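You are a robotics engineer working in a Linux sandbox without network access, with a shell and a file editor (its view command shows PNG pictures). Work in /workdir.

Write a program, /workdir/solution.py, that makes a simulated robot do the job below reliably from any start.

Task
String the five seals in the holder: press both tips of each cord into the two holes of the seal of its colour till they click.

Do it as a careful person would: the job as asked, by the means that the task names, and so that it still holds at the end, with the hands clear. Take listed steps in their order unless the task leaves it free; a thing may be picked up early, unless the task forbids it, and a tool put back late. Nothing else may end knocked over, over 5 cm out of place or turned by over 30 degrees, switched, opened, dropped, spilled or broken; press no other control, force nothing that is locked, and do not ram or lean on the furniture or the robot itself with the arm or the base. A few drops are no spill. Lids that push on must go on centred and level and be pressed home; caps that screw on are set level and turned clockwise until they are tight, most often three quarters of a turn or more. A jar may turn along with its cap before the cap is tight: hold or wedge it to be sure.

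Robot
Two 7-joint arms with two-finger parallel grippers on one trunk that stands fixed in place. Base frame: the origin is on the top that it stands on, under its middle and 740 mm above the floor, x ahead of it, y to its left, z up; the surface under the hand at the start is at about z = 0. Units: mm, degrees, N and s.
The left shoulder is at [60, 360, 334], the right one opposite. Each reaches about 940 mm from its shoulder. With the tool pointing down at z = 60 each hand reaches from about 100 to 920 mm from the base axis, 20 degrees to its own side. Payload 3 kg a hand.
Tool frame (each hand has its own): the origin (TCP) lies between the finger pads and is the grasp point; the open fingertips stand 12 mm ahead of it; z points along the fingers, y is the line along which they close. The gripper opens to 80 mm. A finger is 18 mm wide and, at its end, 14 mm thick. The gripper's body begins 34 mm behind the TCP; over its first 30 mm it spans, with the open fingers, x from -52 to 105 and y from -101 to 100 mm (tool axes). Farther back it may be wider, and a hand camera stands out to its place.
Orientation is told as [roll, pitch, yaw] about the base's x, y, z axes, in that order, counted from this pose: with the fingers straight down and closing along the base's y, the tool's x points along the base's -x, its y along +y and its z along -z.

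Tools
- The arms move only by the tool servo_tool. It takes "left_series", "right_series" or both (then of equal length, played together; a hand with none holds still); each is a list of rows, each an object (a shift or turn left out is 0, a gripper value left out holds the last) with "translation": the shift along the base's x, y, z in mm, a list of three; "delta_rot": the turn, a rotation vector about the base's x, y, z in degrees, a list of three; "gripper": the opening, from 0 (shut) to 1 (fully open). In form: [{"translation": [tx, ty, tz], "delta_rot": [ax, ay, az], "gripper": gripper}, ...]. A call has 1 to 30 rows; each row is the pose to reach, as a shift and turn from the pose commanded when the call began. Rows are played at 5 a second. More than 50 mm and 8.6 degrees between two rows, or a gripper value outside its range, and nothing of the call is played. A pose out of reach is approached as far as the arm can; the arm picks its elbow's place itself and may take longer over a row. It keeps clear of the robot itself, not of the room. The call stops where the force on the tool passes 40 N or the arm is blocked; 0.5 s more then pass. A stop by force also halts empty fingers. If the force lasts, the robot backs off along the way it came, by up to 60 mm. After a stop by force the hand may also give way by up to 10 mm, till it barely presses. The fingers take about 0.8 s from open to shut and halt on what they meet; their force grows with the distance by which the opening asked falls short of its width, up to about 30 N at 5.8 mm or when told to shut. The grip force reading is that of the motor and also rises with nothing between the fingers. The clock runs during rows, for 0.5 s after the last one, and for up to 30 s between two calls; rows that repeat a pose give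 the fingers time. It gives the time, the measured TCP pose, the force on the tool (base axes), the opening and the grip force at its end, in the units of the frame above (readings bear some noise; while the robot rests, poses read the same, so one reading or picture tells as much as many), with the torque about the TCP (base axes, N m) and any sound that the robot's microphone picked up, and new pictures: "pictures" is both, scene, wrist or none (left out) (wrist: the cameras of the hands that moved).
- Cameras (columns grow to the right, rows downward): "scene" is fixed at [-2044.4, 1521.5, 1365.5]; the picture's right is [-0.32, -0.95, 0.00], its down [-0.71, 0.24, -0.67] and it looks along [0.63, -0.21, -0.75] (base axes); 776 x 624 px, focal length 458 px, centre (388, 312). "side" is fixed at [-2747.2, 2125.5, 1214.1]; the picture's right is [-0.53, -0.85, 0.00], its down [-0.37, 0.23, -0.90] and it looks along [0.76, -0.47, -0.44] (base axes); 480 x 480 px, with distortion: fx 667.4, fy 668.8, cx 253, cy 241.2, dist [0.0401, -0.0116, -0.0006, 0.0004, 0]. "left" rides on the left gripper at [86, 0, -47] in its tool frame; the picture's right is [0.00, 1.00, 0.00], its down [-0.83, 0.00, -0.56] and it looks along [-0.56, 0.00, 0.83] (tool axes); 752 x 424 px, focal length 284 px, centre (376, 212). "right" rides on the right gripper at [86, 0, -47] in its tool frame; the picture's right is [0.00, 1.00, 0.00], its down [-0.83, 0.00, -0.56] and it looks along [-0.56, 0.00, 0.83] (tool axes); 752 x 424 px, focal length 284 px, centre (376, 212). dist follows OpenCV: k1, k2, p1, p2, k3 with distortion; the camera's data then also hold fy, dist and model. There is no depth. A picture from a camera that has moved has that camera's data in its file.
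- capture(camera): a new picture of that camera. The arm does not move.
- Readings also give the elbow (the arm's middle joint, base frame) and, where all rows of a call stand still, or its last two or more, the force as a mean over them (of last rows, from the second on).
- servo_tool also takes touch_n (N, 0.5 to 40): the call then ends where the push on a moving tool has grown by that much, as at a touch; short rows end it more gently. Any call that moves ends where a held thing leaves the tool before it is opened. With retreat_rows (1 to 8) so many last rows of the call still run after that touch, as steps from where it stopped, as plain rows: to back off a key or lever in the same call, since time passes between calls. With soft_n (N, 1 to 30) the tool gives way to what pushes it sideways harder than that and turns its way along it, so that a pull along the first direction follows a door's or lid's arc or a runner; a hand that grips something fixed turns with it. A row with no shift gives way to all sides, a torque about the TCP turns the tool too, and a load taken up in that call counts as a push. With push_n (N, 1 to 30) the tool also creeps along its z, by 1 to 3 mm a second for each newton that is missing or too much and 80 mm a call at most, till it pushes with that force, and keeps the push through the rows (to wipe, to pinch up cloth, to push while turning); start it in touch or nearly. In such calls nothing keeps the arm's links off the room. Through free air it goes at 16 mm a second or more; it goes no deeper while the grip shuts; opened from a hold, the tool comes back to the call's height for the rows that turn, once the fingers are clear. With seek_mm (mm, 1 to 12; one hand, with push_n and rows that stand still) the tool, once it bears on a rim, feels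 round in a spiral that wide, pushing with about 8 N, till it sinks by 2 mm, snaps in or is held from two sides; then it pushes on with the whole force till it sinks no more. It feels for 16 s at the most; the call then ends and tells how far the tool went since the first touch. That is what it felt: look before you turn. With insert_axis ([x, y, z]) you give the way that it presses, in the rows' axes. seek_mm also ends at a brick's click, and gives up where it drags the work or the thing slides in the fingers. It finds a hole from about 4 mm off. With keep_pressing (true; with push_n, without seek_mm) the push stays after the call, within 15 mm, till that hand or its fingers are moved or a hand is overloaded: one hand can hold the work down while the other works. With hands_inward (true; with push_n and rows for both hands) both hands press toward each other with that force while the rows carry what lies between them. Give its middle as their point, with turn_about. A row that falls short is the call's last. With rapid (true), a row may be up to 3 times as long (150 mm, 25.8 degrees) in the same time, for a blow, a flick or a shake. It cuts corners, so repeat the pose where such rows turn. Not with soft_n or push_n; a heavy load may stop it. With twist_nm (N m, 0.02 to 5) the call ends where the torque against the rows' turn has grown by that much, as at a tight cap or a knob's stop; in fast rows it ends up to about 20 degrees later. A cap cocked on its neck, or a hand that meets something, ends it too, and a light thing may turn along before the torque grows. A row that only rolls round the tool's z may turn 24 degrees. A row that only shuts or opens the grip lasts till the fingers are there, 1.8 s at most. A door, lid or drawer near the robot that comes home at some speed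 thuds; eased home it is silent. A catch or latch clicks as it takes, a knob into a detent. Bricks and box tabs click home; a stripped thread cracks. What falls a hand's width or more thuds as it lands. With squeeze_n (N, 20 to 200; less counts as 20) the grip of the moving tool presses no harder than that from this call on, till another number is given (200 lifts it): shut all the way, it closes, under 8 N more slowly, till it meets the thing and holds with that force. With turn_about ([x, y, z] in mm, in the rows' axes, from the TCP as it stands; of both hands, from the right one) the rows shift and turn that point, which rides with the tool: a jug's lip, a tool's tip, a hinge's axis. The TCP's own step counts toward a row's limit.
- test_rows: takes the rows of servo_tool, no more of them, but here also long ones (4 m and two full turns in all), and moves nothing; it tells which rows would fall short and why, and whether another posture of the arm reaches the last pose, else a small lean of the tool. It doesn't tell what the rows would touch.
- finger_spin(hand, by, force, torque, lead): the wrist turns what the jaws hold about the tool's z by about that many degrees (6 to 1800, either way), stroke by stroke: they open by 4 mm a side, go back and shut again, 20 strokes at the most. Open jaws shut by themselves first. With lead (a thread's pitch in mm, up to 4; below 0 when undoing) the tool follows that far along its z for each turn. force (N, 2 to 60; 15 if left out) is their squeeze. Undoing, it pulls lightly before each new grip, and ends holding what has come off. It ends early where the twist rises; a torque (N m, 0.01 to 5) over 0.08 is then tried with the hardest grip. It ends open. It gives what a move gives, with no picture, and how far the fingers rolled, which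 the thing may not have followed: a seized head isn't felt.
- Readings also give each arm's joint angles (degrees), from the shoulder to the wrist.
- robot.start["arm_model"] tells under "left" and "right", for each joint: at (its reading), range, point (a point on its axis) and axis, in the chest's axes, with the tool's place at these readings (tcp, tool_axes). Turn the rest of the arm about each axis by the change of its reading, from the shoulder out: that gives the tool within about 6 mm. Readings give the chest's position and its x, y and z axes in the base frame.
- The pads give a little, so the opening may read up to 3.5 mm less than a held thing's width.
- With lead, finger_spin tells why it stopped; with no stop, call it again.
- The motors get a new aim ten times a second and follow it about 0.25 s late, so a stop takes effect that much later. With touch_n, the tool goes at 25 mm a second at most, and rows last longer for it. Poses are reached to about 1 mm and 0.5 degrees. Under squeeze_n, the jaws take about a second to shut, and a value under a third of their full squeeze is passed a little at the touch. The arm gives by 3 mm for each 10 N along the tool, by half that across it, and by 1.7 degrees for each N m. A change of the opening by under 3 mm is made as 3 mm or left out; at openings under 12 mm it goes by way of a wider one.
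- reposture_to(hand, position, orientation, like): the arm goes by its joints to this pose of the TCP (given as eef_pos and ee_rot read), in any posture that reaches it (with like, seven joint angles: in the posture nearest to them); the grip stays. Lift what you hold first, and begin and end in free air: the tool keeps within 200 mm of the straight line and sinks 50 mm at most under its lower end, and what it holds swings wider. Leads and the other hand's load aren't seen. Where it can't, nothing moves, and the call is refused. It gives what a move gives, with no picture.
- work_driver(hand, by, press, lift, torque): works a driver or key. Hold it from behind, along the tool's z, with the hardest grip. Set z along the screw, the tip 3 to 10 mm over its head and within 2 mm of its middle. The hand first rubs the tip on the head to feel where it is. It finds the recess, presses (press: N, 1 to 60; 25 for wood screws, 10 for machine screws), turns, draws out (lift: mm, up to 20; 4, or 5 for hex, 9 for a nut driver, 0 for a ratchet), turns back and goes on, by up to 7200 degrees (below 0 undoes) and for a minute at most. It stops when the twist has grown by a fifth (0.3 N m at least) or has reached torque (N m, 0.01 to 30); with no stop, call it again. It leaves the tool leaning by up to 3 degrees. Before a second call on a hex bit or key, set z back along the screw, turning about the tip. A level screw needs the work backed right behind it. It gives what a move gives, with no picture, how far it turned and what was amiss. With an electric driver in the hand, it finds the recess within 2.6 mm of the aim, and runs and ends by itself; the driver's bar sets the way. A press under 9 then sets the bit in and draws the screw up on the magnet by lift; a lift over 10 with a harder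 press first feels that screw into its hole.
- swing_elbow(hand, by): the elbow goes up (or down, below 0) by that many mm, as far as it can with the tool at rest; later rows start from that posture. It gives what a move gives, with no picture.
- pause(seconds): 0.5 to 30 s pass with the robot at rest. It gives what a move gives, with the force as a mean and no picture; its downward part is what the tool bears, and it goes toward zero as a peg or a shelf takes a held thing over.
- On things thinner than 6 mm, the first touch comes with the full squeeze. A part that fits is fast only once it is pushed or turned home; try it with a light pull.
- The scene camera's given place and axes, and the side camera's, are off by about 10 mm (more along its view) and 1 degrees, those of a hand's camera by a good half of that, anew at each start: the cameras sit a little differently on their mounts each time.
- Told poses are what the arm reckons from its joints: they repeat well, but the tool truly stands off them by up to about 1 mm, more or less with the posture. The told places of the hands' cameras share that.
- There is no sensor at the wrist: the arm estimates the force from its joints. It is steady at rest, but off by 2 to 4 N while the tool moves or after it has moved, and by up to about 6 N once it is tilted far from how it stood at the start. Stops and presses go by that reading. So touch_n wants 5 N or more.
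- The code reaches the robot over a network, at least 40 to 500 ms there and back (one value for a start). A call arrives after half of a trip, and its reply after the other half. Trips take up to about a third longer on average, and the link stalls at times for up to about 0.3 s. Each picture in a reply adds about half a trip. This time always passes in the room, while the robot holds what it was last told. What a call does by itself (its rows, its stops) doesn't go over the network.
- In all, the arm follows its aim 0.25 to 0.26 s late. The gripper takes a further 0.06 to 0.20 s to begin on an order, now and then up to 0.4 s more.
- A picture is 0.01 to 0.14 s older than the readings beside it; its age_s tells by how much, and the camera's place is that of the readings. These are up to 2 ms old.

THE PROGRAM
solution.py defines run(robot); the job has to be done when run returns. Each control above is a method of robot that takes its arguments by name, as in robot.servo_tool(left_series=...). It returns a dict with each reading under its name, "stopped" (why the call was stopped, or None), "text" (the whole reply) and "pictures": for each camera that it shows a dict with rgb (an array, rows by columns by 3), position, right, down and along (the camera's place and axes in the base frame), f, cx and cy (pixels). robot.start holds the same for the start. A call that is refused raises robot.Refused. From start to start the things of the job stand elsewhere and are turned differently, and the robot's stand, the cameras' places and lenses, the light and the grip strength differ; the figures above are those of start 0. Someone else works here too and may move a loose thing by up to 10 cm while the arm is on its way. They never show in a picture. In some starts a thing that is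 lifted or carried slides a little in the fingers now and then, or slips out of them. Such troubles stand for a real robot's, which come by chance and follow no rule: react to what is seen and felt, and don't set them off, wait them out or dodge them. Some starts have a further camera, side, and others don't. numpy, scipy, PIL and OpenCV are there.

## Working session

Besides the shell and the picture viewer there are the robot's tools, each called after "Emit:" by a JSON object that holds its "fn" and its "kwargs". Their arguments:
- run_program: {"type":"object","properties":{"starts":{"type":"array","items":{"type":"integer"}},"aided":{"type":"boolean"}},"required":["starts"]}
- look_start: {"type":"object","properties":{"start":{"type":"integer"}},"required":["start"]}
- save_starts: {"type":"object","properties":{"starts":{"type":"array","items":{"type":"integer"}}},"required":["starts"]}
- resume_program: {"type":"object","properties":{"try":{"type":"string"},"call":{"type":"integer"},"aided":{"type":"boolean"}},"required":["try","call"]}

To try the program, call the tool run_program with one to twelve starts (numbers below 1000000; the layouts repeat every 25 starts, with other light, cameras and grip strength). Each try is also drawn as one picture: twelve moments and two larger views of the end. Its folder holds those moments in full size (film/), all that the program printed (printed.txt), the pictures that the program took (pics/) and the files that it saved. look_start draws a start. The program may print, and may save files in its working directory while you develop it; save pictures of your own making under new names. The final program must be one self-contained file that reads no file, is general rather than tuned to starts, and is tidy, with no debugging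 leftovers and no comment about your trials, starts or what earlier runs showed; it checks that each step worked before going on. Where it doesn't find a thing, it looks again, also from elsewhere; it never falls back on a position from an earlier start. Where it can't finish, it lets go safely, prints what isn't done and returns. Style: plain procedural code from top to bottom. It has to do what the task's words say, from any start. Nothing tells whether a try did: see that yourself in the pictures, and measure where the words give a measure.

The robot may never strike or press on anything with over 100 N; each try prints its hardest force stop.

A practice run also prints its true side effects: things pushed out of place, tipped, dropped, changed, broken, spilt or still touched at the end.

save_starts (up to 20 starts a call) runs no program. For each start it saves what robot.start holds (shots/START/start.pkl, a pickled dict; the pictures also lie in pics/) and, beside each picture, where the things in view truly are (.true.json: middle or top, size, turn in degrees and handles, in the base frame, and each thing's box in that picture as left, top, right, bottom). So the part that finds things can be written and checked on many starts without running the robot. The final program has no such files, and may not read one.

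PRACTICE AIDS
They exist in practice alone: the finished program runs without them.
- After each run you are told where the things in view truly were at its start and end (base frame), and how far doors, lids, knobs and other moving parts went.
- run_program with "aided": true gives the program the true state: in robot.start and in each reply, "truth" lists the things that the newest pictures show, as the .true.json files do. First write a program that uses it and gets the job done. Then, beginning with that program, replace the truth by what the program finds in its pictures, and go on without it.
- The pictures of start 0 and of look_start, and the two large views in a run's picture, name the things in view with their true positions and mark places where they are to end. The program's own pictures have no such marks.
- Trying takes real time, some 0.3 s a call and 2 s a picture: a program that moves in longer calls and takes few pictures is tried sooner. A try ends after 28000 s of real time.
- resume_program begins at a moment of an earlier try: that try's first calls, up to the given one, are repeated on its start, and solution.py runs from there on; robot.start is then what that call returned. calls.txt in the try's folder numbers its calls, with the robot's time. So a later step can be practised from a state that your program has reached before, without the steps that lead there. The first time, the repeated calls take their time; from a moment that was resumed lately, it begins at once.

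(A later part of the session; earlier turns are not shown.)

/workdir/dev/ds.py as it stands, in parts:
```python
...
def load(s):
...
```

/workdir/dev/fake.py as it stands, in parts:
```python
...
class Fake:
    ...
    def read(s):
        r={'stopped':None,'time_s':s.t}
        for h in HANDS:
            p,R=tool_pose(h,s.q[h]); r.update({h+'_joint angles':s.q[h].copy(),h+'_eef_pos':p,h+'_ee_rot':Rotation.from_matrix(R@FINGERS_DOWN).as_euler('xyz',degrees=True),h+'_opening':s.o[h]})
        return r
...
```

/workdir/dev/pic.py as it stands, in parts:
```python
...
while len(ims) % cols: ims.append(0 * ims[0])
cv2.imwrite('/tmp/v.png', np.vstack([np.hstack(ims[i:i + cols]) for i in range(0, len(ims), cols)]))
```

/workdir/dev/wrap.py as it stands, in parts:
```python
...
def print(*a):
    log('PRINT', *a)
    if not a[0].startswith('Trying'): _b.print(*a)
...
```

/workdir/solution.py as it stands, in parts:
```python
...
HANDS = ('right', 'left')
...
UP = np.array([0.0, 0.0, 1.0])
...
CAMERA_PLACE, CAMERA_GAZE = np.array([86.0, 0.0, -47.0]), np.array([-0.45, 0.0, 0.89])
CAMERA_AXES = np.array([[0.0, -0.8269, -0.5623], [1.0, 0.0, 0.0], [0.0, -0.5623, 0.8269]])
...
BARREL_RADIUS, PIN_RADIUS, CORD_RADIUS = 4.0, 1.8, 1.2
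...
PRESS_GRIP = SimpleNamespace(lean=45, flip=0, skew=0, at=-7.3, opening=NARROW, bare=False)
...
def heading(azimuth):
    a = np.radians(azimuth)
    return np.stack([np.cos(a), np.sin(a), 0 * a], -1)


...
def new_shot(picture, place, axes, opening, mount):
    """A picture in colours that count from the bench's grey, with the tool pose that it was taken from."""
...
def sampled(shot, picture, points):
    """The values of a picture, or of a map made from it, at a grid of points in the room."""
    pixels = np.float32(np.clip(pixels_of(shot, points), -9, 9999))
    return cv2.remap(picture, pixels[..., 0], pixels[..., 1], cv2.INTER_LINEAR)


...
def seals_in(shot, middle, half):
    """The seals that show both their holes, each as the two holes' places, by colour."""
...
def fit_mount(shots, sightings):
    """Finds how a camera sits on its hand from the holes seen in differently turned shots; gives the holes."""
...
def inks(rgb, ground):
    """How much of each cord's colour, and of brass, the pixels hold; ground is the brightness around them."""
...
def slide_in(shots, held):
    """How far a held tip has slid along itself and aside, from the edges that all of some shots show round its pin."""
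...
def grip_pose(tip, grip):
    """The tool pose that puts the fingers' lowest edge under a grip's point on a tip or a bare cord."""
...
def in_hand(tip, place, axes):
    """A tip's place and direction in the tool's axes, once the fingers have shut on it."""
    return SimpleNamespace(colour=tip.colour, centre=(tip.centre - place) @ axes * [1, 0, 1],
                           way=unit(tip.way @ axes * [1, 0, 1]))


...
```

Emit:
{"fn": "run_program", "kwargs": {"starts": [600,602,604,606,610,613,614,615,617,618,622,624]}}

```text
start 600: the program ran to its end; ended at 1604 s after 1044 calls; force stops 0; side effects: none; picture: runs/030_start600/film.png
truly, at the start (base frame, mm): red cord middle [119.0, -59.0, 2.0]; gold cord middle [60.0, 148.0, 2.0]; blue cord middle [66.0, -152.0, 2.0]; green cord middle [134.0, 118.0, 2.0]; white cord middle [138.0, 62.0, 2.0]; seal chart middle [434.0, -86.0, 89.0], turned -72.0 degrees; green cord cone middle [556.0, -470.0, 84.0], turned -90.0 degrees; white seal middle [271.0, -130.0, 31.0], turned -90.0 degrees; red seal middle [271.0, 190.0, 31.0], turned -90.0 degrees; green seal middle [271.0, -50.0, 31.0], turned -90.0 degrees; box of seals middle [516.0, 600.0, 50.0], turned -85.0 degrees; gold seal middle [271.0, 110.0, 31.0], turned -90.0 degrees; blue seal middle [271.0, 30.0, 31.0], turned -90.0 degrees
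truly, at the end (base frame, mm): red cord middle [254.0, 197.0, 57.0]; red cord tip middle [271.0, 200.0, 60.0], turned -82.0 degrees; red cord tip middle [271.0, 179.0, 60.0], turned 63.0 degrees; gold cord middle [250.0, 134.0, 65.0]; gold cord tip middle [271.0, 99.0, 61.0], turned 72.0 degrees; gold cord tip middle [271.0, 121.0, 60.0], turned -75.0 degrees; blue cord middle [244.0, 8.0, 70.0]; blue cord tip middle [271.0, 41.0, 61.0], turned 154.0 degrees; blue cord tip middle [271.0, 20.0, 60.0], turned 106.0 degrees; green cord middle [292.0, -24.0, 68.0]; green cord tip middle [271.0, -40.0, 60.0], turned 22.0 degrees; green cord tip middle [271.0, -61.0, 60.0], turned 28.0 degrees; white cord middle [235.0, -125.0, 60.0]; white cord tip middle [271.0, -141.0, 60.0], turned -63.0 degrees; white cord tip middle [271.0, -120.0, 60.0], turned -152.0 degrees; green cord cone middle [556.0, -470.0, 84.0], turned -90.0 degrees
All five seals are strung.

start 602: the program ran to its end; ended at 2200 s after 1526 calls; force stops 0; side effects: none; picture: runs/030_start602/film.png
truly, at the start (base frame, mm): seal chart middle [453.0, 5.0, 89.0], turned -67.0 degrees; green cord cone middle [556.0, -570.0, 84.0], turned -90.0 degrees; white cord cone middle [506.0, -690.0, 84.0], turned -90.0 degrees; blue seal middle [271.0, -70.0, 31.0], turned -90.0 degrees; gold seal middle [271.0, 10.0, 31.0], turned -90.0 degrees; red seal middle [271.0, 90.0, 31.0], turned -90.0 degrees
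truly, at the end (base frame, mm): red cord middle [273.0, 51.0, 65.0]; red cord tip middle [271.0, 100.0, 60.0], turned 122.0 degrees; red cord tip middle [271.0, 79.0, 60.0], turned -20.0 degrees; gold cord middle [243.0, 5.0, 62.0]; gold cord tip middle [271.0, 20.0, 60.0], turned -108.0 degrees; gold cord tip middle [271.0, -1.0, 61.0], turned 70.0 degrees; blue cord middle [252.0, -98.0, 63.0]; blue cord tip middle [271.0, -59.0, 60.0], turned -62.0 degrees; blue cord tip middle [271.0, -80.0, 60.0], turned 28.0 degrees; green cord middle [249.0, -169.0, 56.0]; green cord tip middle [271.0, -161.0, 60.0], turned 145.0 degrees; green cord tip middle [271.0, -140.0, 60.0], turned -171.0 degrees; white cord middle [245.0, -215.0, 57.0]; white cord tip middle [271.0, -220.0, 60.0], turned -72.0 degrees; white cord tip middle [271.0, -241.0, 60.0], turned 18.0 degrees; green cord cone middle [556.0, -570.0, 84.0], turned -90.0 degrees
Trying again: the gold cord cannot be taken as it lies.
Trying again: something lies under the fingers.
Trying again: something lies under the fingers.
Trying again: the white tip cannot be taken as it lies.
Trying again: the white tip cannot be taken as it lies.
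All five seals are strung.

start 604: the program ran to its end; ended at 1541 s after 907 calls; force stops 0; side effects: none; picture: runs/030_start604/film.png
truly, at the start (base frame, mm): red cord middle [116.0, -116.0, 2.0]; gold cord middle [125.0, 150.0, 2.0]; blue cord middle [79.0, -180.0, 2.0]; green cord middle [113.0, 87.0, 2.0]; white cord middle [116.0, -45.0, 2.0]; seal chart middle [532.0, 30.0, 89.0], turned -95.0 degrees; green cord cone middle [556.0, -520.0, 84.0], turned -90.0 degrees; red seal middle [271.0, 140.0, 31.0], turned -90.0 degrees; white cord cone middle [506.0, -640.0, 84.0], turned -90.0 degrees; white seal middle [271.0, -180.0, 31.0], turned -90.0 degrees; gold seal middle [271.0, 60.0, 31.0], turned -90.0 degrees; blue seal middle [271.0, -20.0, 31.0], turned -90.0 degrees; green seal middle [271.0, -100.0, 31.0], turned -90.0 degrees; box of seals middle [516.0, 550.0, 50.0], turned -85.0 degrees
truly, at the end (base frame, mm): red cord middle [248.0, 125.0, 62.0]; red cord tip middle [271.0, 130.0, 60.0], turned -118.0 degrees; red cord tip middle [271.0, 151.0, 60.0], turned 62.0 degrees; gold cord middle [259.0, 69.0, 62.0]; gold cord tip middle [271.0, 70.0, 60.0], turned 23.0 degrees; gold cord tip middle [271.0, 49.0, 60.0], turned -28.0 degrees; blue cord middle [240.0, -15.0, 47.0]; blue cord tip middle [271.0, -9.0, 60.0], turned -73.0 degrees; blue cord tip middle [271.0, -30.0, 60.0], turned -118.0 degrees; green cord middle [290.0, -72.0, 56.0]; green cord tip middle [271.0, -89.0, 60.0], turned 10.0 degrees; green cord tip middle [271.0, -110.0, 60.0], turned -119.0 degrees; white cord middle [237.0, -176.0, 64.0]; white cord tip middle [271.0, -191.0, 60.0], turned -74.0 degrees; white cord tip middle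 [271.0, -170.0, 60.0], turned -30.0 degrees; green cord cone middle [556.0, -520.0, 84.0], turned -90.0 degrees
All five seals are strung.

start 606: the program ran to its end; ended at 1575 s after 1180 calls; force stops 0; side effects: none; picture: runs/030_start606/film.png
truly, at the start (base frame, mm): green cord cone middle [556.0, -520.0, 84.0], turned -90.0 degrees; seal chart middle [442.0, 71.0, 89.0], turned -98.0 degrees; white cord cone middle [506.0, -640.0, 84.0], turned -90.0 degrees; red seal middle [271.0, 140.0, 31.0], turned -90.0 degrees; blue seal middle [271.0, -20.0, 31.0], turned -90.0 degrees; white seal middle [271.0, -180.0, 31.0], turned -90.0 degrees
truly, at the end (base frame, mm): red cord middle [262.0, 93.0, 78.0]; red cord tip middle [272.0, 130.0, 60.0], turned -118.0 degrees; red cord tip middle [271.0, 151.0, 60.0], turned -27.0 degrees; gold cord middle [267.0, 54.0, 59.0]; gold cord tip middle [271.0, 70.0, 60.0], turned -65.0 degrees; gold cord tip middle [271.0, 49.0, 60.0], turned 62.0 degrees; blue cord middle [256.0, -2.0, 73.0]; blue cord tip middle [271.0, -9.0, 61.0], turned -123.0 degrees; blue cord tip middle [271.0, -31.0, 60.0], turned 20.0 degrees; green cord middle [255.0, -88.0, 59.0]; green cord tip middle [271.0, -90.0, 60.0], turned 115.0 degrees; green cord tip middle [271.0, -111.0, 60.0], turned -146.0 degrees; white cord middle [267.0, -210.0, 57.0]; white cord tip middle [271.0, -191.0, 60.0], turned 153.0 degrees; white cord tip middle [271.0, -170.0, 60.0], turned -4.0 degrees; green cord cone middle [556.0, -520.0, 84.0], turned -90.0 degrees
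Trying again: the blue tip sits badly in the fingers.
Trying again: the blue tip sits badly in the fingers.
All five seals are strung.

start 610: the program ran to its end; ended at 1683 s after 1100 calls; force stops 0; side effects: none; picture: runs/030_start610/film.png
truly, at the start (base frame, mm): seal chart middle [459.0, -83.0, 89.0], turned -66.0 degrees; box of seals middle [516.0, 600.0, 50.0], turned -85.0 degrees
truly, at the end (base frame, mm): red cord middle [237.0, 205.0, 67.0]; red cord tip middle [271.0, 180.0, 60.0], turned -27.0 degrees; red cord tip middle [271.0, 201.0, 60.0], turned -34.0 degrees; gold cord middle [239.0, 125.0, 66.0]; gold cord tip middle [271.0, 100.0, 60.0], turned -64.0 degrees; gold cord tip middle [271.0, 121.0, 60.0], turned 18.0 degrees; blue cord middle [247.0, 46.0, 65.0]; blue cord tip middle [271.0, 40.0, 60.0], turned -146.0 degrees; blue cord tip middle [271.0, 19.0, 60.0], turned 71.0 degrees; green cord middle [255.0, -62.0, 53.0]; green cord tip middle [271.0, -60.0, 60.0], turned -125.0 degrees; green cord tip middle [271.0, -39.0, 60.0], turned -141.0 degrees; white cord middle [267.0, -127.0, 67.0]; white cord tip middle [271.0, -140.0, 60.0], turned -17.0 degrees; white cord tip middle [271.0, -119.0, 60.0], turned 73.0 degrees; green cord cone middle [556.0, -470.0, 84.0], turned -90.0 degrees
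All five seals are strung.

start 613: the program ran to its end; ended at 1529 s after 1020 calls; force stops 1, the hardest at 48 N; side effects: none; picture: runs/030_start613/film.png
truly, at the start (base frame, mm): seal chart middle [481.0, 14.0, 89.0], turned -114.0 degrees; white seal middle [271.0, -130.0, 31.0], turned -90.0 degrees; green seal middle [271.0, -50.0, 31.0], turned -90.0 degrees; red seal middle [271.0, 190.0, 31.0], turned -90.0 degrees; box of seals middle [516.0, 600.0, 50.0], turned -85.0 degrees; blue seal middle [271.0, 30.0, 31.0], turned -90.0 degrees; green cord cone middle [556.0, -470.0, 84.0], turned -90.0 degrees
truly, at the end (base frame, mm): red cord middle [235.0, 195.0, 63.0]; red cord tip middle [271.0, 200.0, 60.0], turned -19.0 degrees; red cord tip middle [271.0, 179.0, 60.0], turned -64.0 degrees; gold cord middle [234.0, 114.0, 62.0]; gold cord tip middle [271.0, 99.0, 60.0], turned -56.0 degrees; blue cord tip middle [271.0, 41.0, 60.0], turned -161.0 degrees; green cord middle [256.0, -21.0, 60.0]; green cord tip middle [271.0, -61.0, 60.0], turned -72.0 degrees; white cord middle [264.0, -97.0, 65.0]; white cord tip middle [271.0, -141.0, 60.0], turned 85.0 degrees; white cord tip middle [271.0, -120.0, 60.0], turned 115.0 degrees; green cord cone middle [556.0, -470.0, 84.0], turned -90.0 degrees; white cord cone middle [506.0, -590.0, 84.0], turned -90.0 degrees; box of seals middle [516.0, 600.0, 50.0], turned -85.0 degrees
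All five seals are strung.

start 614: the program ran to its end; ended at 1137 s after 949 calls; force stops 0; side effects: none; picture: runs/030_start614/film.png
truly, at the start (base frame, mm): green cord cone middle [556.0, -570.0, 84.0], turned -90.0 degrees; seal chart middle [537.0, -70.0, 89.0], turned -92.0 degrees; white cord cone middle [506.0, -690.0, 84.0], turned -90.0 degrees; gold seal middle [271.0, 10.0, 31.0], turned -90.0 degrees; blue seal middle [271.0, -70.0, 31.0], turned -90.0 degrees; green seal middle [271.0, -150.0, 31.0], turned -90.0 degrees; white seal middle [271.0, -230.0, 31.0], turned -90.0 degrees
truly, at the end (base frame, mm): red cord middle [236.0, 80.0, 57.0]; red cord tip middle [271.0, 100.0, 60.0], turned -124.0 degrees; red cord tip middle [271.0, 80.0, 60.0], turned 160.0 degrees; gold cord middle [283.0, 42.0, 57.0]; gold cord tip middle [271.0, -1.0, 60.0], turned -156.0 degrees; gold cord tip middle [271.0, 20.0, 60.0], turned 163.0 degrees; blue cord middle [241.0, -89.0, 58.0]; blue cord tip middle [271.0, -59.0, 60.0], turned -35.0 degrees; blue cord tip middle [271.0, -80.0, 60.0], turned -125.0 degrees; green cord middle [264.0, -179.0, 69.0]; green cord tip middle [271.0, -140.0, 60.0], turned -72.0 degrees; green cord tip middle [271.0, -161.0, 60.0], turned 18.0 degrees; white cord middle [237.0, -238.0, 55.0]; white cord tip middle [271.0, -220.0, 60.0], turned -72.0 degrees; white cord tip middle [271.0, -241.0, 61.0], turned -160.0 degrees; green cord cone middle [556.0, -570.0, 84.0], turned -90.0 degrees
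All five seals are strung.

start 615: the program ran to its end; ended at 1415 s after 1092 calls; force stops 0; side effects: none; picture: runs/030_start615/film.png
truly, at the start (base frame, mm): seal chart middle [471.0, 5.0, 89.0], turned -107.0 degrees; box of seals middle [516.0, 600.0, 50.0], turned -85.0 degrees; green cord cone middle [556.0, -470.0, 84.0], turned -90.0 degrees; red seal middle [271.0, 190.0, 31.0], turned -90.0 degrees
truly, at the end (base frame, mm): red cord middle [237.0, 198.0, 66.0]; red cord tip middle [271.0, 180.0, 60.0], turned 66.0 degrees; red cord tip middle [271.0, 201.0, 60.0], turned -46.0 degrees; gold cord middle [280.0, 141.0, 67.0]; gold cord tip middle [271.0, 120.0, 60.0], turned 162.0 degrees; blue cord middle [249.0, 57.0, 64.0]; blue cord tip middle [271.0, 20.0, 60.0], turned 117.0 degrees; blue cord tip middle [271.0, 41.0, 60.0], turned 81.0 degrees; green cord middle [256.0, -49.0, 53.0]; green cord tip middle [271.0, -61.0, 60.0], turned -32.0 degrees; green cord tip middle [271.0, -40.0, 60.0], turned -164.0 degrees; white cord middle [280.0, -90.0, 69.0]; white cord tip middle [271.0, -119.0, 60.0], turned 63.0 degrees; white cord tip middle [271.0, -140.0, 60.0], turned 160.0 degrees; green cord cone middle [556.0, -470.0, 84.0], turned -90.0 degrees; white cord cone middle [506.0, -590.0, 84.0], turned -90.0 degrees
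Trying again: the white tip sits badly in the fingers.
Trying again: the white tip sits badly in the fingers.
Trying again: the white tip sits badly in the fingers.
All five seals are strung.

start 617: the program ran to its end; ended at 1320 s after 1025 calls; force stops 0; side effects: none; picture: runs/030_start617/film.png
truly, at the start (base frame, mm): seal chart middle [477.0, -101.0, 89.0], turned -110.0 degrees; red seal middle [271.0, 190.0, 31.0], turned -90.0 degrees; green seal middle [271.0, -50.0, 31.0], turned -90.0 degrees; white seal middle [271.0, -130.0, 31.0], turned -90.0 degrees; blue seal middle [271.0, 30.0, 31.0], turned -90.0 degrees; gold seal middle [271.0, 110.0, 31.0], turned -90.0 degrees; green cord cone middle [556.0, -470.0, 84.0], turned -90.0 degrees
truly, at the end (base frame, mm): red cord middle [250.0, 216.0, 61.0]; red cord tip middle [271.0, 201.0, 60.0], turned -82.0 degrees; red cord tip middle [271.0, 180.0, 61.0], turned -25.0 degrees; blue cord middle [240.0, 39.0, 62.0]; blue cord tip middle [271.0, 41.0, 60.0], turned 73.0 degrees; blue cord tip middle [271.0, 20.0, 60.0], turned -108.0 degrees; green cord middle [237.0, -42.0, 67.0]; green cord tip middle [271.0, -39.0, 60.0], turned -32.0 degrees; green cord tip middle [271.0, -60.0, 61.0], turned -55.0 degrees; white cord middle [250.0, -100.0, 63.0]; white cord tip middle [271.0, -119.0, 60.0], turned -118.0 degrees; white cord tip middle [271.0, -140.0, 60.0], turned -117.0 degrees; green cord cone middle [556.0, -470.0, 84.0], turned -90.0 degrees; white cord cone middle [506.0, -590.0, 84.0], turned -90.0 degrees; box of seals middle [516.0, 600.0, 50.0], turned -85.0 degrees; seal chart middle [477.0, -101.0, 89.0], turned -110.0 degrees
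All five seals are strung.

start 618: the program ran to its end; ended at 1426 s after 945 calls; force stops 0; side effects: none; picture: runs/030_start618/film.png
truly, at the start (base frame, mm): seal chart middle [476.0, -17.0, 89.0], turned -100.0 degrees; box of seals middle [516.0, 600.0, 50.0], turned -85.0 degrees; red seal middle [271.0, 190.0, 31.0], turned -90.0 degrees; white seal middle [271.0, -130.0, 31.0], turned -90.0 degrees; green seal middle [271.0, -50.0, 31.0], turned -90.0 degrees; gold seal middle [271.0, 110.0, 31.0], turned -90.0 degrees; green cord cone middle [556.0, -470.0, 84.0], turned -90.0 degrees
truly, at the end (base frame, mm): red cord middle [237.0, 199.0, 67.0]; red cord tip middle [271.0, 180.0, 60.0], turned 62.0 degrees; red cord tip middle [272.0, 201.0, 60.0], turned -35.0 degrees; gold cord middle [237.0, 110.0, 64.0]; gold cord tip middle [271.0, 100.0, 60.0], turned -73.0 degrees; gold cord tip middle [271.0, 121.0, 60.0], turned -28.0 degrees; blue cord middle [248.0, 54.0, 62.0]; blue cord tip middle [271.0, 20.0, 60.0], turned 152.0 degrees; blue cord tip middle [272.0, 41.0, 60.0], turned -32.0 degrees; green cord middle [302.0, -64.0, 70.0]; green cord tip middle [271.0, -40.0, 60.0], turned 158.0 degrees; green cord tip middle [271.0, -61.0, 60.0], turned -123.0 degrees; white cord middle [250.0, -104.0, 59.0]; white cord tip middle [271.0, -140.0, 61.0], turned -134.0 degrees; white cord tip middle [271.0, -119.0, 60.0], turned 152.0 degrees; green cord cone middle [556.0, -470.0, 84.0], turned -90.0 degrees
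All five seals are strung.

start 622: the program ran to its end; ended at 1378 s after 1056 calls; force stops 0; side effects: none; picture: runs/030_start622/film.png
truly, at the start (base frame, mm): seal chart middle [429.0, 34.0, 89.0], turned -104.0 degrees; white seal middle [271.0, -130.0, 31.0], turned -90.0 degrees; green seal middle [271.0, -50.0, 31.0], turned -90.0 degrees; box of seals middle [516.0, 600.0, 50.0], turned -85.0 degrees; red seal middle [271.0, 190.0, 31.0], turned -90.0 degrees; green cord cone middle [556.0, -470.0, 84.0], turned -90.0 degrees; gold seal middle [271.0, 110.0, 31.0], turned -90.0 degrees
truly, at the end (base frame, mm): red cord middle [258.0, 160.0, 61.0]; red cord tip middle [271.0, 201.0, 60.0], turned 63.0 degrees; red cord tip middle [271.0, 180.0, 60.0], turned 148.0 degrees; gold cord middle [237.0, 108.0, 62.0]; gold cord tip middle [271.0, 100.0, 60.0], turned 107.0 degrees; gold cord tip middle [271.0, 121.0, 60.0], turned -36.0 degrees; blue cord middle [289.0, 34.0, 54.0]; blue cord tip middle [271.0, 19.0, 60.0], turned 115.0 degrees; blue cord tip middle [271.0, 40.0, 60.0], turned 161.0 degrees; green cord middle [235.0, -56.0, 66.0]; green cord tip middle [271.0, -61.0, 60.0], turned -124.0 degrees; green cord tip middle [271.0, -40.0, 60.0], turned -161.0 degrees; white cord middle [235.0, -131.0, 68.0]; white cord tip middle [271.0, -140.0, 60.0], turned -117.0 degrees; white cord tip middle [271.0, -119.0, 60.0], turned 154.0 degrees; green cord cone middle [556.0, -470.0, 84.0], turned -90.0 degrees
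Trying again: the blue tip cannot be taken as it lies.
All five seals are strung.

start 624: the program ran to its end; ended at 1361 s after 1053 calls; force stops 1, the hardest at 40 N; side effects: none; picture: runs/030_start624/film.png
truly, at the start (base frame, mm): seal chart middle [419.0, -86.0, 89.0], turned -99.0 degrees; white seal middle [271.0, -130.0, 31.0], turned -90.0 degrees; green seal middle [271.0, -50.0, 31.0], turned -90.0 degrees; box of seals middle [516.0, 600.0, 50.0], turned -85.0 degrees; green cord cone middle [556.0, -470.0, 84.0], turned -90.0 degrees; blue seal middle [271.0, 30.0, 31.0], turned -90.0 degrees; red seal middle [271.0, 190.0, 31.0], turned -90.0 degrees; gold seal middle [271.0, 110.0, 31.0], turned -90.0 degrees
truly, at the end (base frame, mm): green cord middle [243.0, -49.0, 62.0]; green cord tip middle [271.0, -61.0, 60.0], turned -146.0 degrees; green cord tip middle [271.0, -39.0, 60.0], turned 33.0 degrees; white cord middle [243.0, -118.0, 61.0]; white cord tip middle [271.0, -119.0, 60.0], turned 40.0 degrees; white cord tip middle [271.0, -140.0, 60.0], turned -71.0 degrees; green cord cone middle [556.0, -470.0, 84.0], turned -90.0 degrees; white cord cone middle [506.0, -590.0, 84.0], turned -90.0 degrees; box of seals middle [516.0, 600.0, 50.0], turned -85.0 degrees
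All five seals are strung.
```

```bash
cd /workdir && head -c 900 runs/030_start613/calls.txt; echo; for d in runs/030_*; do echo $d snap $(grep -c -i "snap" $d/calls.txt) pop $(grep -c "pop" $d/calls.txt) thud $(grep -c thud $d/calls.txt) pics $(ls $d/pics/*.png | wc -l); done; grep -i "limit\|stopped" runs/030_start613/calls.txt runs/030_start624/calls.txt | cut -c1-260 | head; ls runs/030_start624/pics | tail -30
```

```text
1 2.5 s reposture_to
2 4.2 s servo_tool
3 6.8 s reposture_to
4 8.0 s pause
5 8.3 s capture
6 10.8 s reposture_to
7 12.1 s pause
8 12.4 s capture
9 14.8 s reposture_to
10 16.1 s pause
11 16.4 s capture
12 19.1 s reposture_to
13 20.4 s pause
14 20.6 s capture
15 22.7 s reposture_to
16 25.9 s reposture_to
17 27.4 s servo_tool
18 30.9 s reposture_to
19 32.1 s pause
20 32.4 s capture
21 35.4 s reposture_to
22 36.6 s pause
23 36.9 s capture
24 39.7 s reposture_to
25 41.0 s pause
26 41.2 s capture
27 44.4 s reposture_to
28 45.7 s pause
29 45.9 s capture
30 49.0 s reposture_to
31 50.3 s pause
32 50.5 s capture
33 61.5 s reposture_to
34 63.3 s reposture_to
35 64.5 s reposture_to
36 65.8 s pause
37 66.0 s capture
38 67.9 s servo_tool
39 69.2 s pause
40 69.5 s capture
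41 71.1 s servo_tool
42 72.5 s servo_tool
43 74.7 s servo_tool
44 75.8 s servo_tool
45 77.5 s servo_tool
46 79.9 s reposture_to
47 8
runs/030_start600 snap 0 pop 0 thud 0 pics 145
runs/030_start602 snap 0 pop 0 thud 0 pics 215
runs/030_start604 snap 0 pop 0 thud 0 pics 132
runs/030_start606 snap 0 pop 0 thud 0 pics 167
runs/030_start610 snap 0 pop 0 thud 0 pics 157
runs/030_start613 snap 0 pop 0 thud 0 pics 144
runs/030_start614 snap 0 pop 0 thud 0 pics 138
runs/030_start615 snap 0 pop 0 thud 0 pics 157
runs/030_start617 snap 0 pop 0 thud 0 pics 147
runs/030_start618 snap 0 pop 0 thud 0 pics 134
runs/030_start622 snap 0 pop 0 thud 0 pics 147
runs/030_start624 snap 0 pop 0 thud 0 pics 145
868_left.json
868_left.png
871_left.json
871_left.png
887_left.json
887_left.png
891_left.json
891_left.png
894_left.json
894_left.png
913_left.json
913_left.png
919_left.json
919_left.png
922_left.json
922_left.png
932_left.json
932_left.png
937_left.json
937_left.png
940_left.json
940_left.png
943_left.json
943_left.png
983_left.json
983_left.png
987_left.json
987_left.png
990_left.json
990_left.png
```

```bash
cd /workdir && cat > dev/last.py <<'E'
import sys, glob, re, os, cv2, numpy as np
# last.py run... : the closing side views of each seal, one row a run
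num = lambda f: int(re.findall(r'\d+', os.path.basename(f))[0])
rows = []
for run in sys.argv[1:]:
    pics = sorted(glob.glob('/workdir/runs/%s/pics/*.png' % run), key=num)
    ims = []
    for f in pics[-11:-1:2]:
        im = cv2.imread(f)[60:300, 276:476]
        im = cv2.resize(im, None, fx=1.5, fy=1.5, interpolation=cv2.INTER_CUBIC)
        cv2.putText(im, '%s c%d' % (run[-3:], num(f)), (4, 16), 0, 0.5, (0, 255, 255), 1)
        ims.append(im)
    rows.append(np.hstack(ims))
cv2.imwrite('/tmp/v.png', np.vstack(rows))
E
python3 dev/last.py 030_start613 030_start615 030_start617 030_start624; awk 'NF>4' runs/030_start613/calls.txt runs/030_start624/calls.txt | head
```

```text
(no output)
```

View /tmp/v.png

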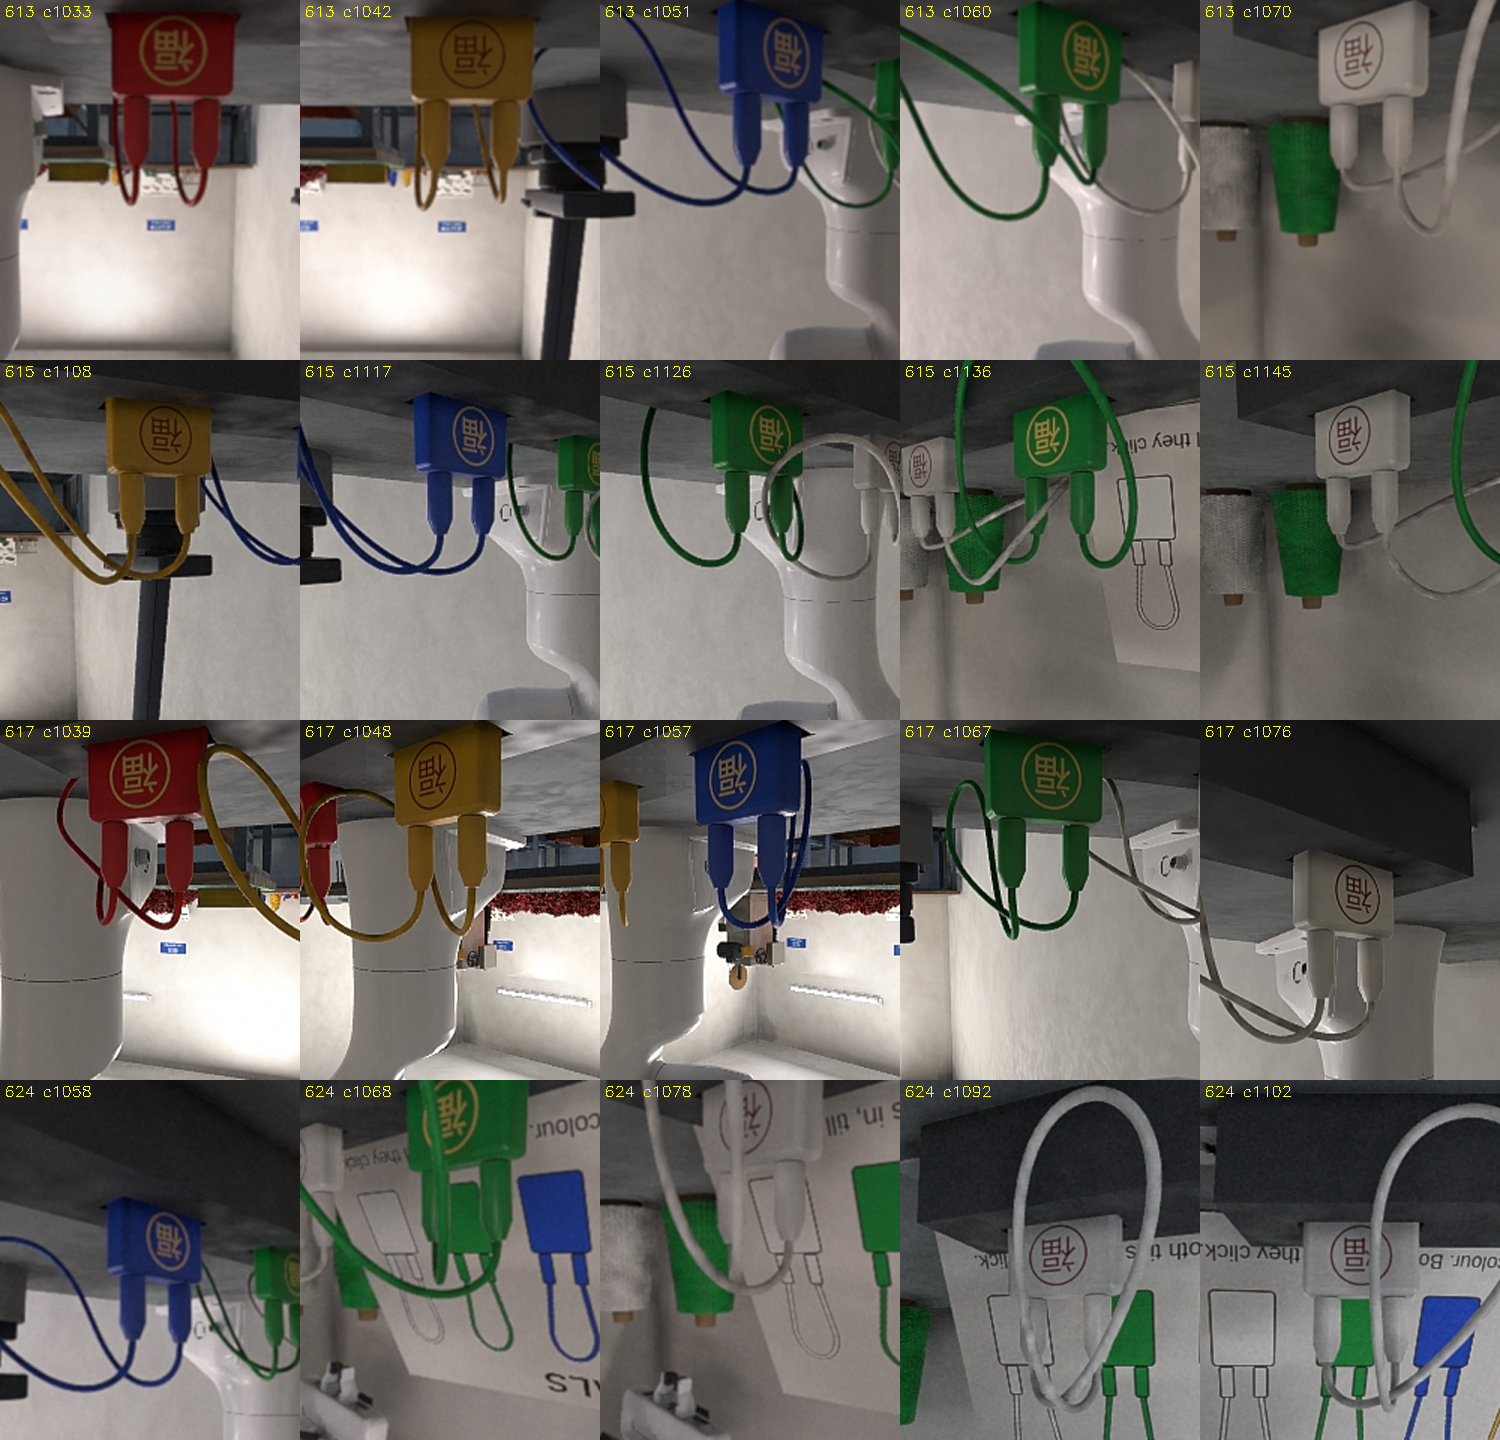

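View /workdir/runs/030_start624/film.png

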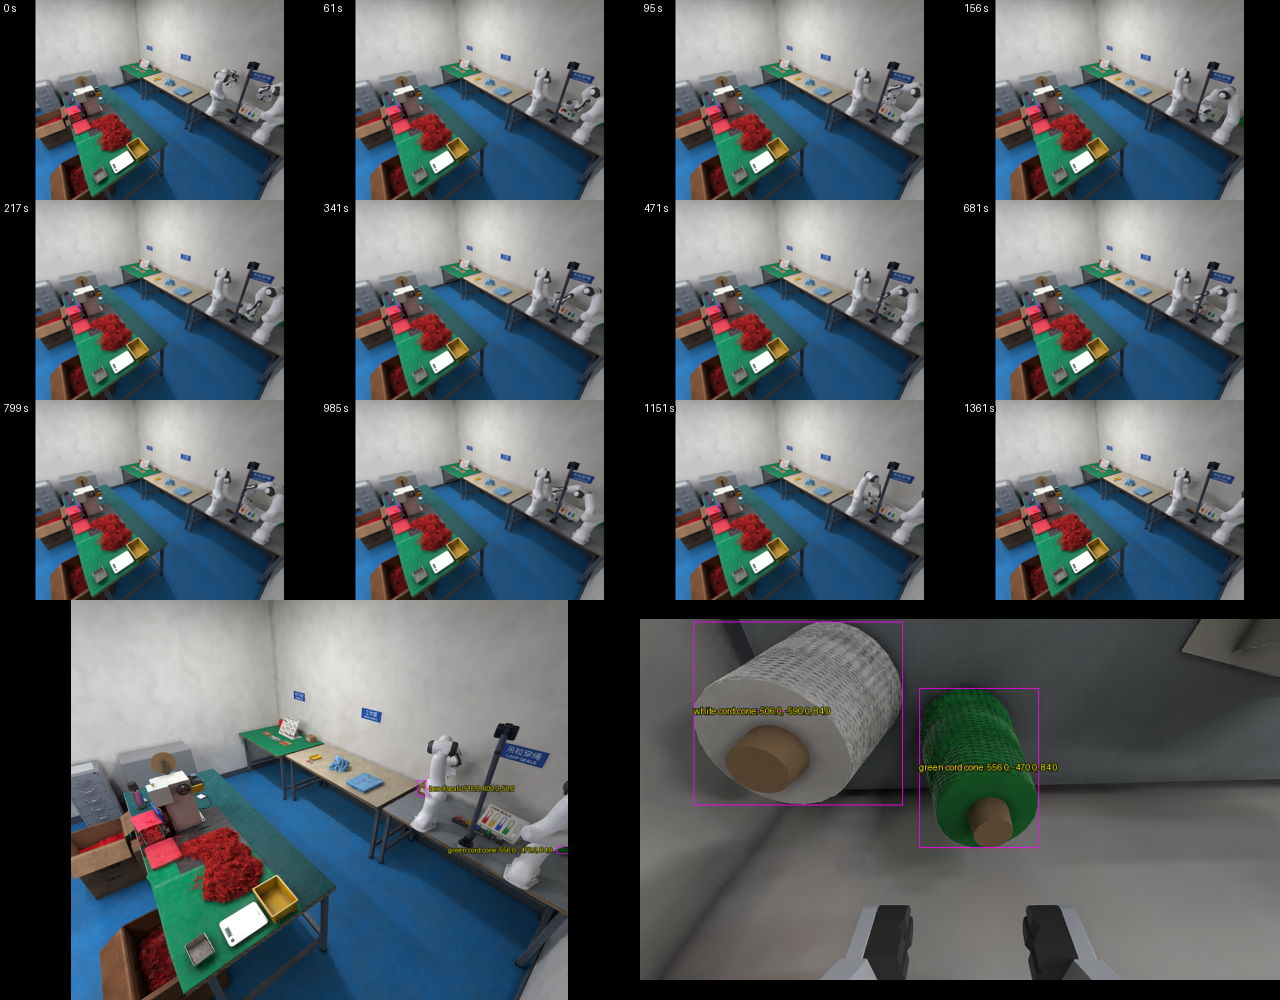

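```bash
cd /workdir && python3 - <<'E'
import glob, re, os, cv2, numpy as np
num = lambda f: int(re.findall(r'\d+', os.path.basename(f))[0])
pics = sorted(glob.glob('/workdir/runs/030_start624/pics/*.png'), key=num)
ims = []
for f in pics[-19:-11:2]:
    im = cv2.resize(cv2.imread(f)[60:300, 276:476], None, fx=1.5, fy=1.5, interpolation=cv2.INTER_CUBIC)
    cv2.putText(im, 'c%d' % num(f), (4, 16), 0, 0.5, (0, 255, 255), 1); ims.append(im)
ims.append(cv2.imread(pics[-1])[40:400, 130:620])
cv2.imwrite('/tmp/v.png', np.hstack(ims))
E
```

```text
(no output)
```

View /tmp/v.png

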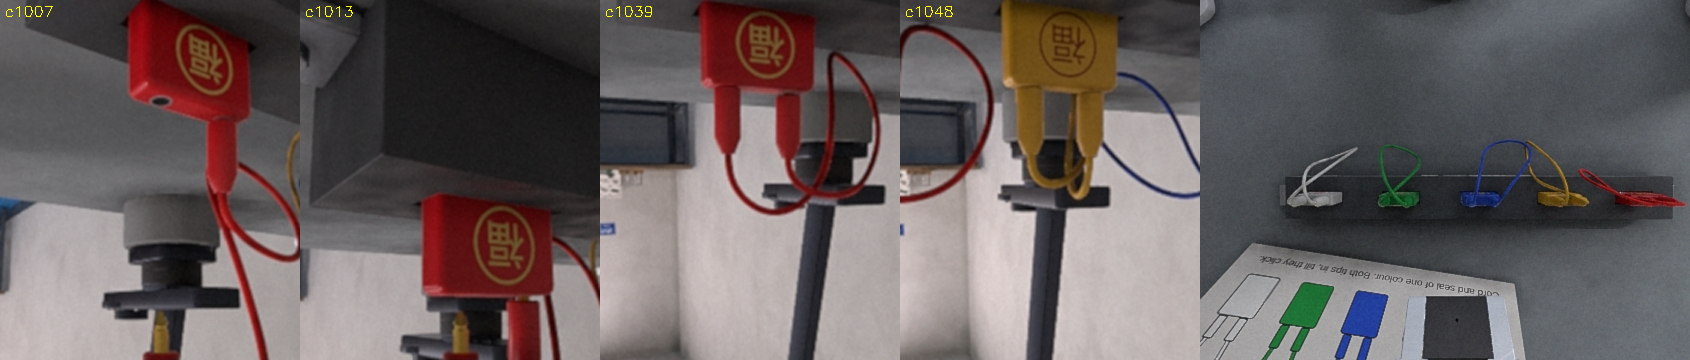

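```bash
cd /workdir && cat runs/030_start615/pics/1108_*.json | head -c 700; echo; cat > dev/heldpics.py <<'E'
import sys, glob, re, os, json, cv2, numpy as np
num = lambda f: int(re.findall(r'\d+', os.path.basename(f))[0])
pics = sorted(glob.glob('/workdir/runs/%s/pics/*.png' % sys.argv[1]), key=num)
ims = []
for f in pics:
    if num(f) == 0: continue
    im = cv2.imread(f)
    j = json.load(open(f[:-3] + 'json'))
    along = j.get('along') or j.get('camera', {}).get('along')
    if along[2] < -0.35: continue
    im = im[170:350, 316:436].copy()
    cv2.putText(im, '%d' % num(f), (2, 12), 0, 0.45, (0, 255, 255), 1); ims.append(im)
ims = ims[:-10]
while len(ims) % 13: ims.append(0 * ims[0])
cv2.imwrite('/tmp/v.png', np.vstack([np.hstack(ims[i:i + 13]) for i in range(0, len(ims), 13)]))
print(len(ims))
E
python3 dev/heldpics.py 030_start615
```

```text
{"position": [403.3, 162.6, 79.2], "right": [0.3706, -0.9288, 0.0014], "down": [0.0991, 0.0411, 0.9943], "along": [-0.9235, -0.3684, 0.1074], "f": 283.8, "cx": 376.0, "cy": 212.0, "age_s": 0.045}
52
```

View /tmp/v.png

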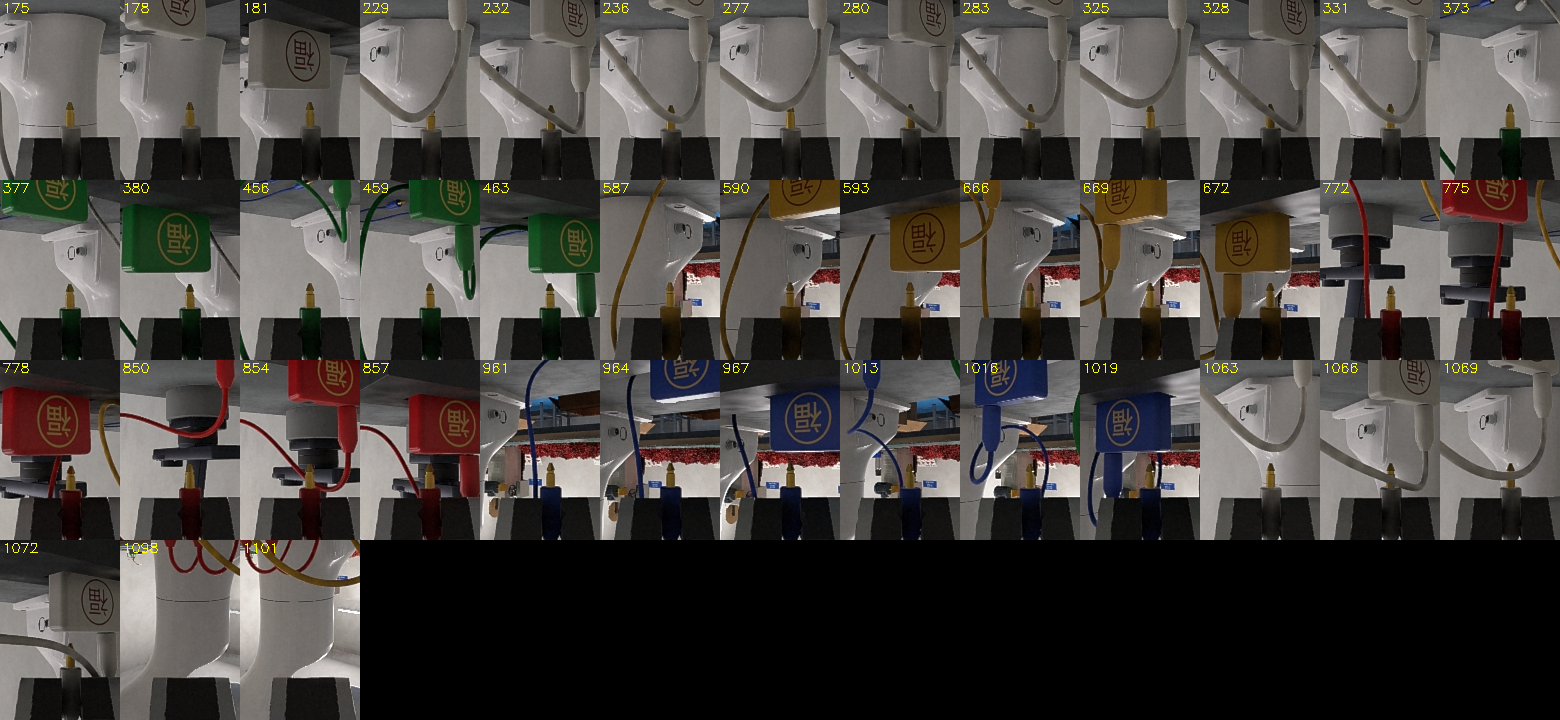

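```bash
cd /workdir && python3 dev/heldpics.py 030_start606
```

```text
52
```

View /tmp/v.png

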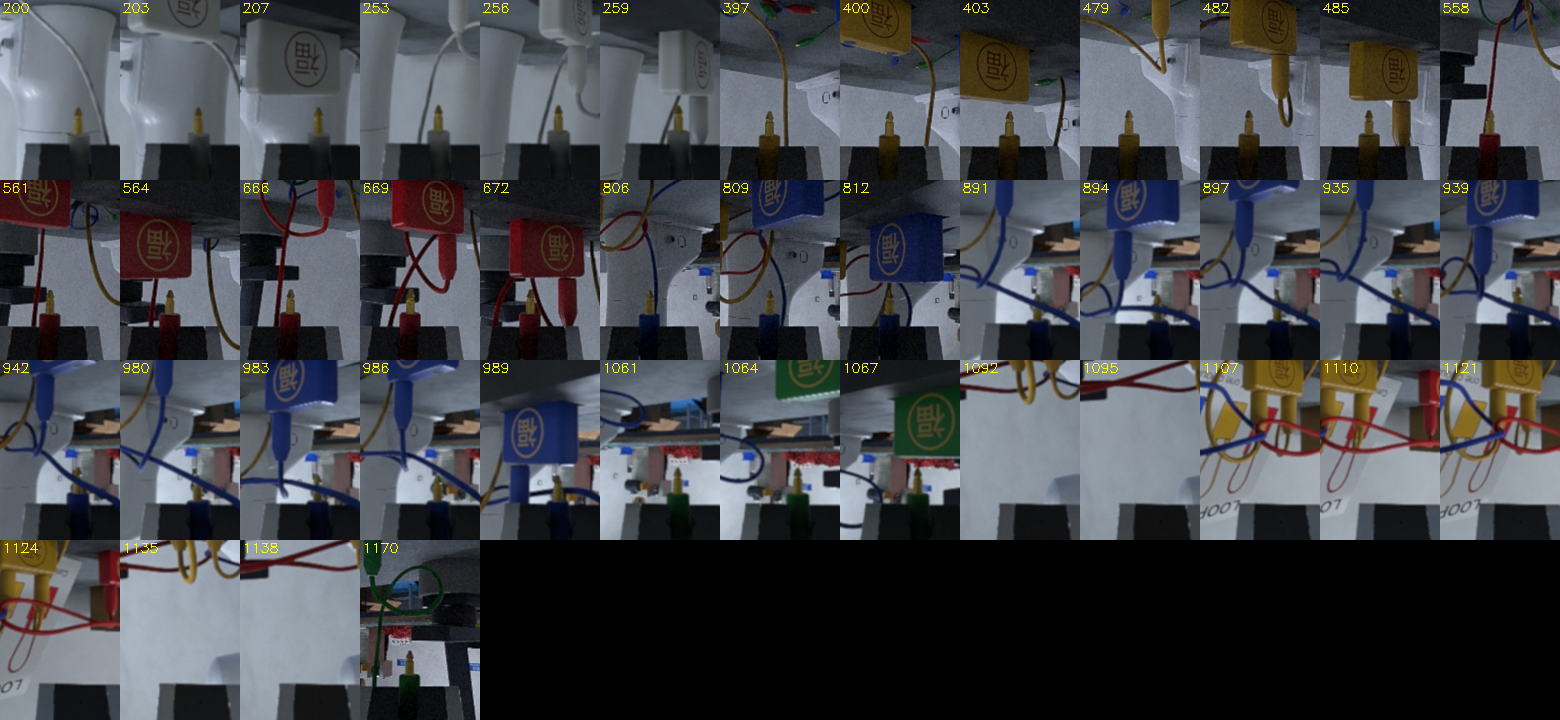

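```bash
cd /workdir && cat > dev/frompics.py <<'E'
import sys, glob, re, os, json
exec(open('/workdir/solution.py').read())
np.set_printoptions(precision=2, suppress=True, linewidth=200, legacy='1.25')
num = lambda f: int(re.findall(r'\d+', os.path.basename(f))[0])
def pics_of(run): return [f for f in sorted(glob.glob('/workdir/runs/%s/pics/*.png' % run), key=num) if num(f) > 0]
def shot_of(f, mounts, opening):
    j = json.load(open(f[:-3] + 'json')); hand = re.findall(r'(left|right)\.png', f)[0]
    axes = np.array([j['right'], j['down'], j['along']]).T @ CAMERA_AXES.T
    place = np.array(j['position']) - axes @ CAMERA_PLACE
    return new_shot(dict(j, rgb=cv2.imread(f)[..., ::-1]), place, axes, opening, mounts[hand])
def mounts_of(run):
    mounts = {h: np.zeros(6) for h in HANDS}
    for h in HANDS:
        shots = [shot_of(f, mounts, 15) for f in [f for f in pics_of(run) if h in os.path.basename(f)][:4]]
        seen = [seals_in(s, np.array([271., 0, 0]), (50, 380)) for s in shots]
        fit_mount(shots, seen)
    return mounts
E
cat > /tmp/t.py <<'E'
exec(open('/workdir/dev/frompics.py').read())
def at_zero(shots, held):
    pts = held.centre + np.array([6.5, 8, 9.5, 11, 12.5])[:, None, None] * held.way + np.array([-0.6, 0.6])[None, :, None] * np.array([0, 1, 0])
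    return np.array([inks(sampled(s, s.rgb, s.place + pts @ s.axes.T), 1)['brass'].mean(1) for s in shots])
for run, groups in (('030_start615', [(229, 232, 236), (277, 280, 283), (325, 328, 331), (1063, 1066, 1069)]), ('030_start606', [(891, 894, 897), (935, 939, 942), (980, 983, 986)])):
    mounts, P = mounts_of(run), pics_of(run); N = [num(f) for f in P]
    for g in groups:
        tip = SimpleNamespace(colour='white', centre=BARREL_RADIUS * UP, way=heading(0))
        held = in_hand(tip, *grip_pose(tip, PRESS_GRIP))
        first = shot_of(P[N.index(g[0]) - 1], mounts, 6.7)
        (a, s), b = slide_in([first], held); held.centre = held.centre + a * held.way + [0, s, 0]
        shots = [shot_of(P[N.index(n)], mounts, 6.7) for n in g]
        z = at_zero(shots, held)
        print(g, 'first', a, s, round(b, 2), [(x.tolist(), round(y, 2)) for x, y in (slide_in(p, held) for p in combinations(shots, 2))], 'zero', z.mean(1), 'median', np.median(z, 0))
E
python3 /tmp/t.py
```

```text
(229, 232, 236) first 0.5 0.5 0.95 [([0.0, 0.0], 0.34), ([0.0, -0.25], 0.35), ([0.0, 0.0], 0.53)] zero [0.73 0.52 0.54] median [1.   0.65 0.   0.06 0.97]
(277, 280, 283) first 0.75 0.25 1.0 [([-0.75, 0.25], 0.53), ([-0.75, 0.0], 0.54), ([-0.25, 0.0], 0.41)] zero [0.94 0.5  0.54] median [1.   1.   0.24 0.08 0.72]
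(325, 328, 331) first 1.0 0.25 1.0 [([-0.75, 0.0], 0.53), ([-0.75, 0.0], 0.58), ([0.0, 0.0], 0.28)] zero [1.   0.51 0.56] median [1.   1.   0.25 0.64 1.  ]
(1063, 1066, 1069) first 1.25 0.25 0.94 [([-0.5, 0.0], 0.61), ([0.0, 0.25], 0.66), ([-0.5, 0.0], 0.42)] zero [1.   0.62 0.65] median [1.   0.87 0.32 1.   1.  ]
(891, 894, 897) first -1.75 0.0 1.0 [([-0.5, -0.5], 0.4), ([0.25, -0.5], 0.52), ([0.25, -0.5], 0.32)] zero [0.5  0.54 0.48] median [1.   1.   0.2  0.   0.22]
(935, 939, 942) first 0.5 0.0 1.0 [([0.0, -0.5], 0.34), ([-0.25, -0.75], 0.45), ([0.75, -0.25], 0.33)] zero [0.58 0.58 0.51] median [1.   0.   0.   1.   0.91]
(980, 983, 986) first -2.0 0.0 1.0 [([0.0, -0.5], 0.36), ([-0.25, -0.25], 0.7), ([-0.25, -0.25], 0.6)] zero [0.67 0.51 0.98] median [1.   1.   1.   0.35 0.89]
```

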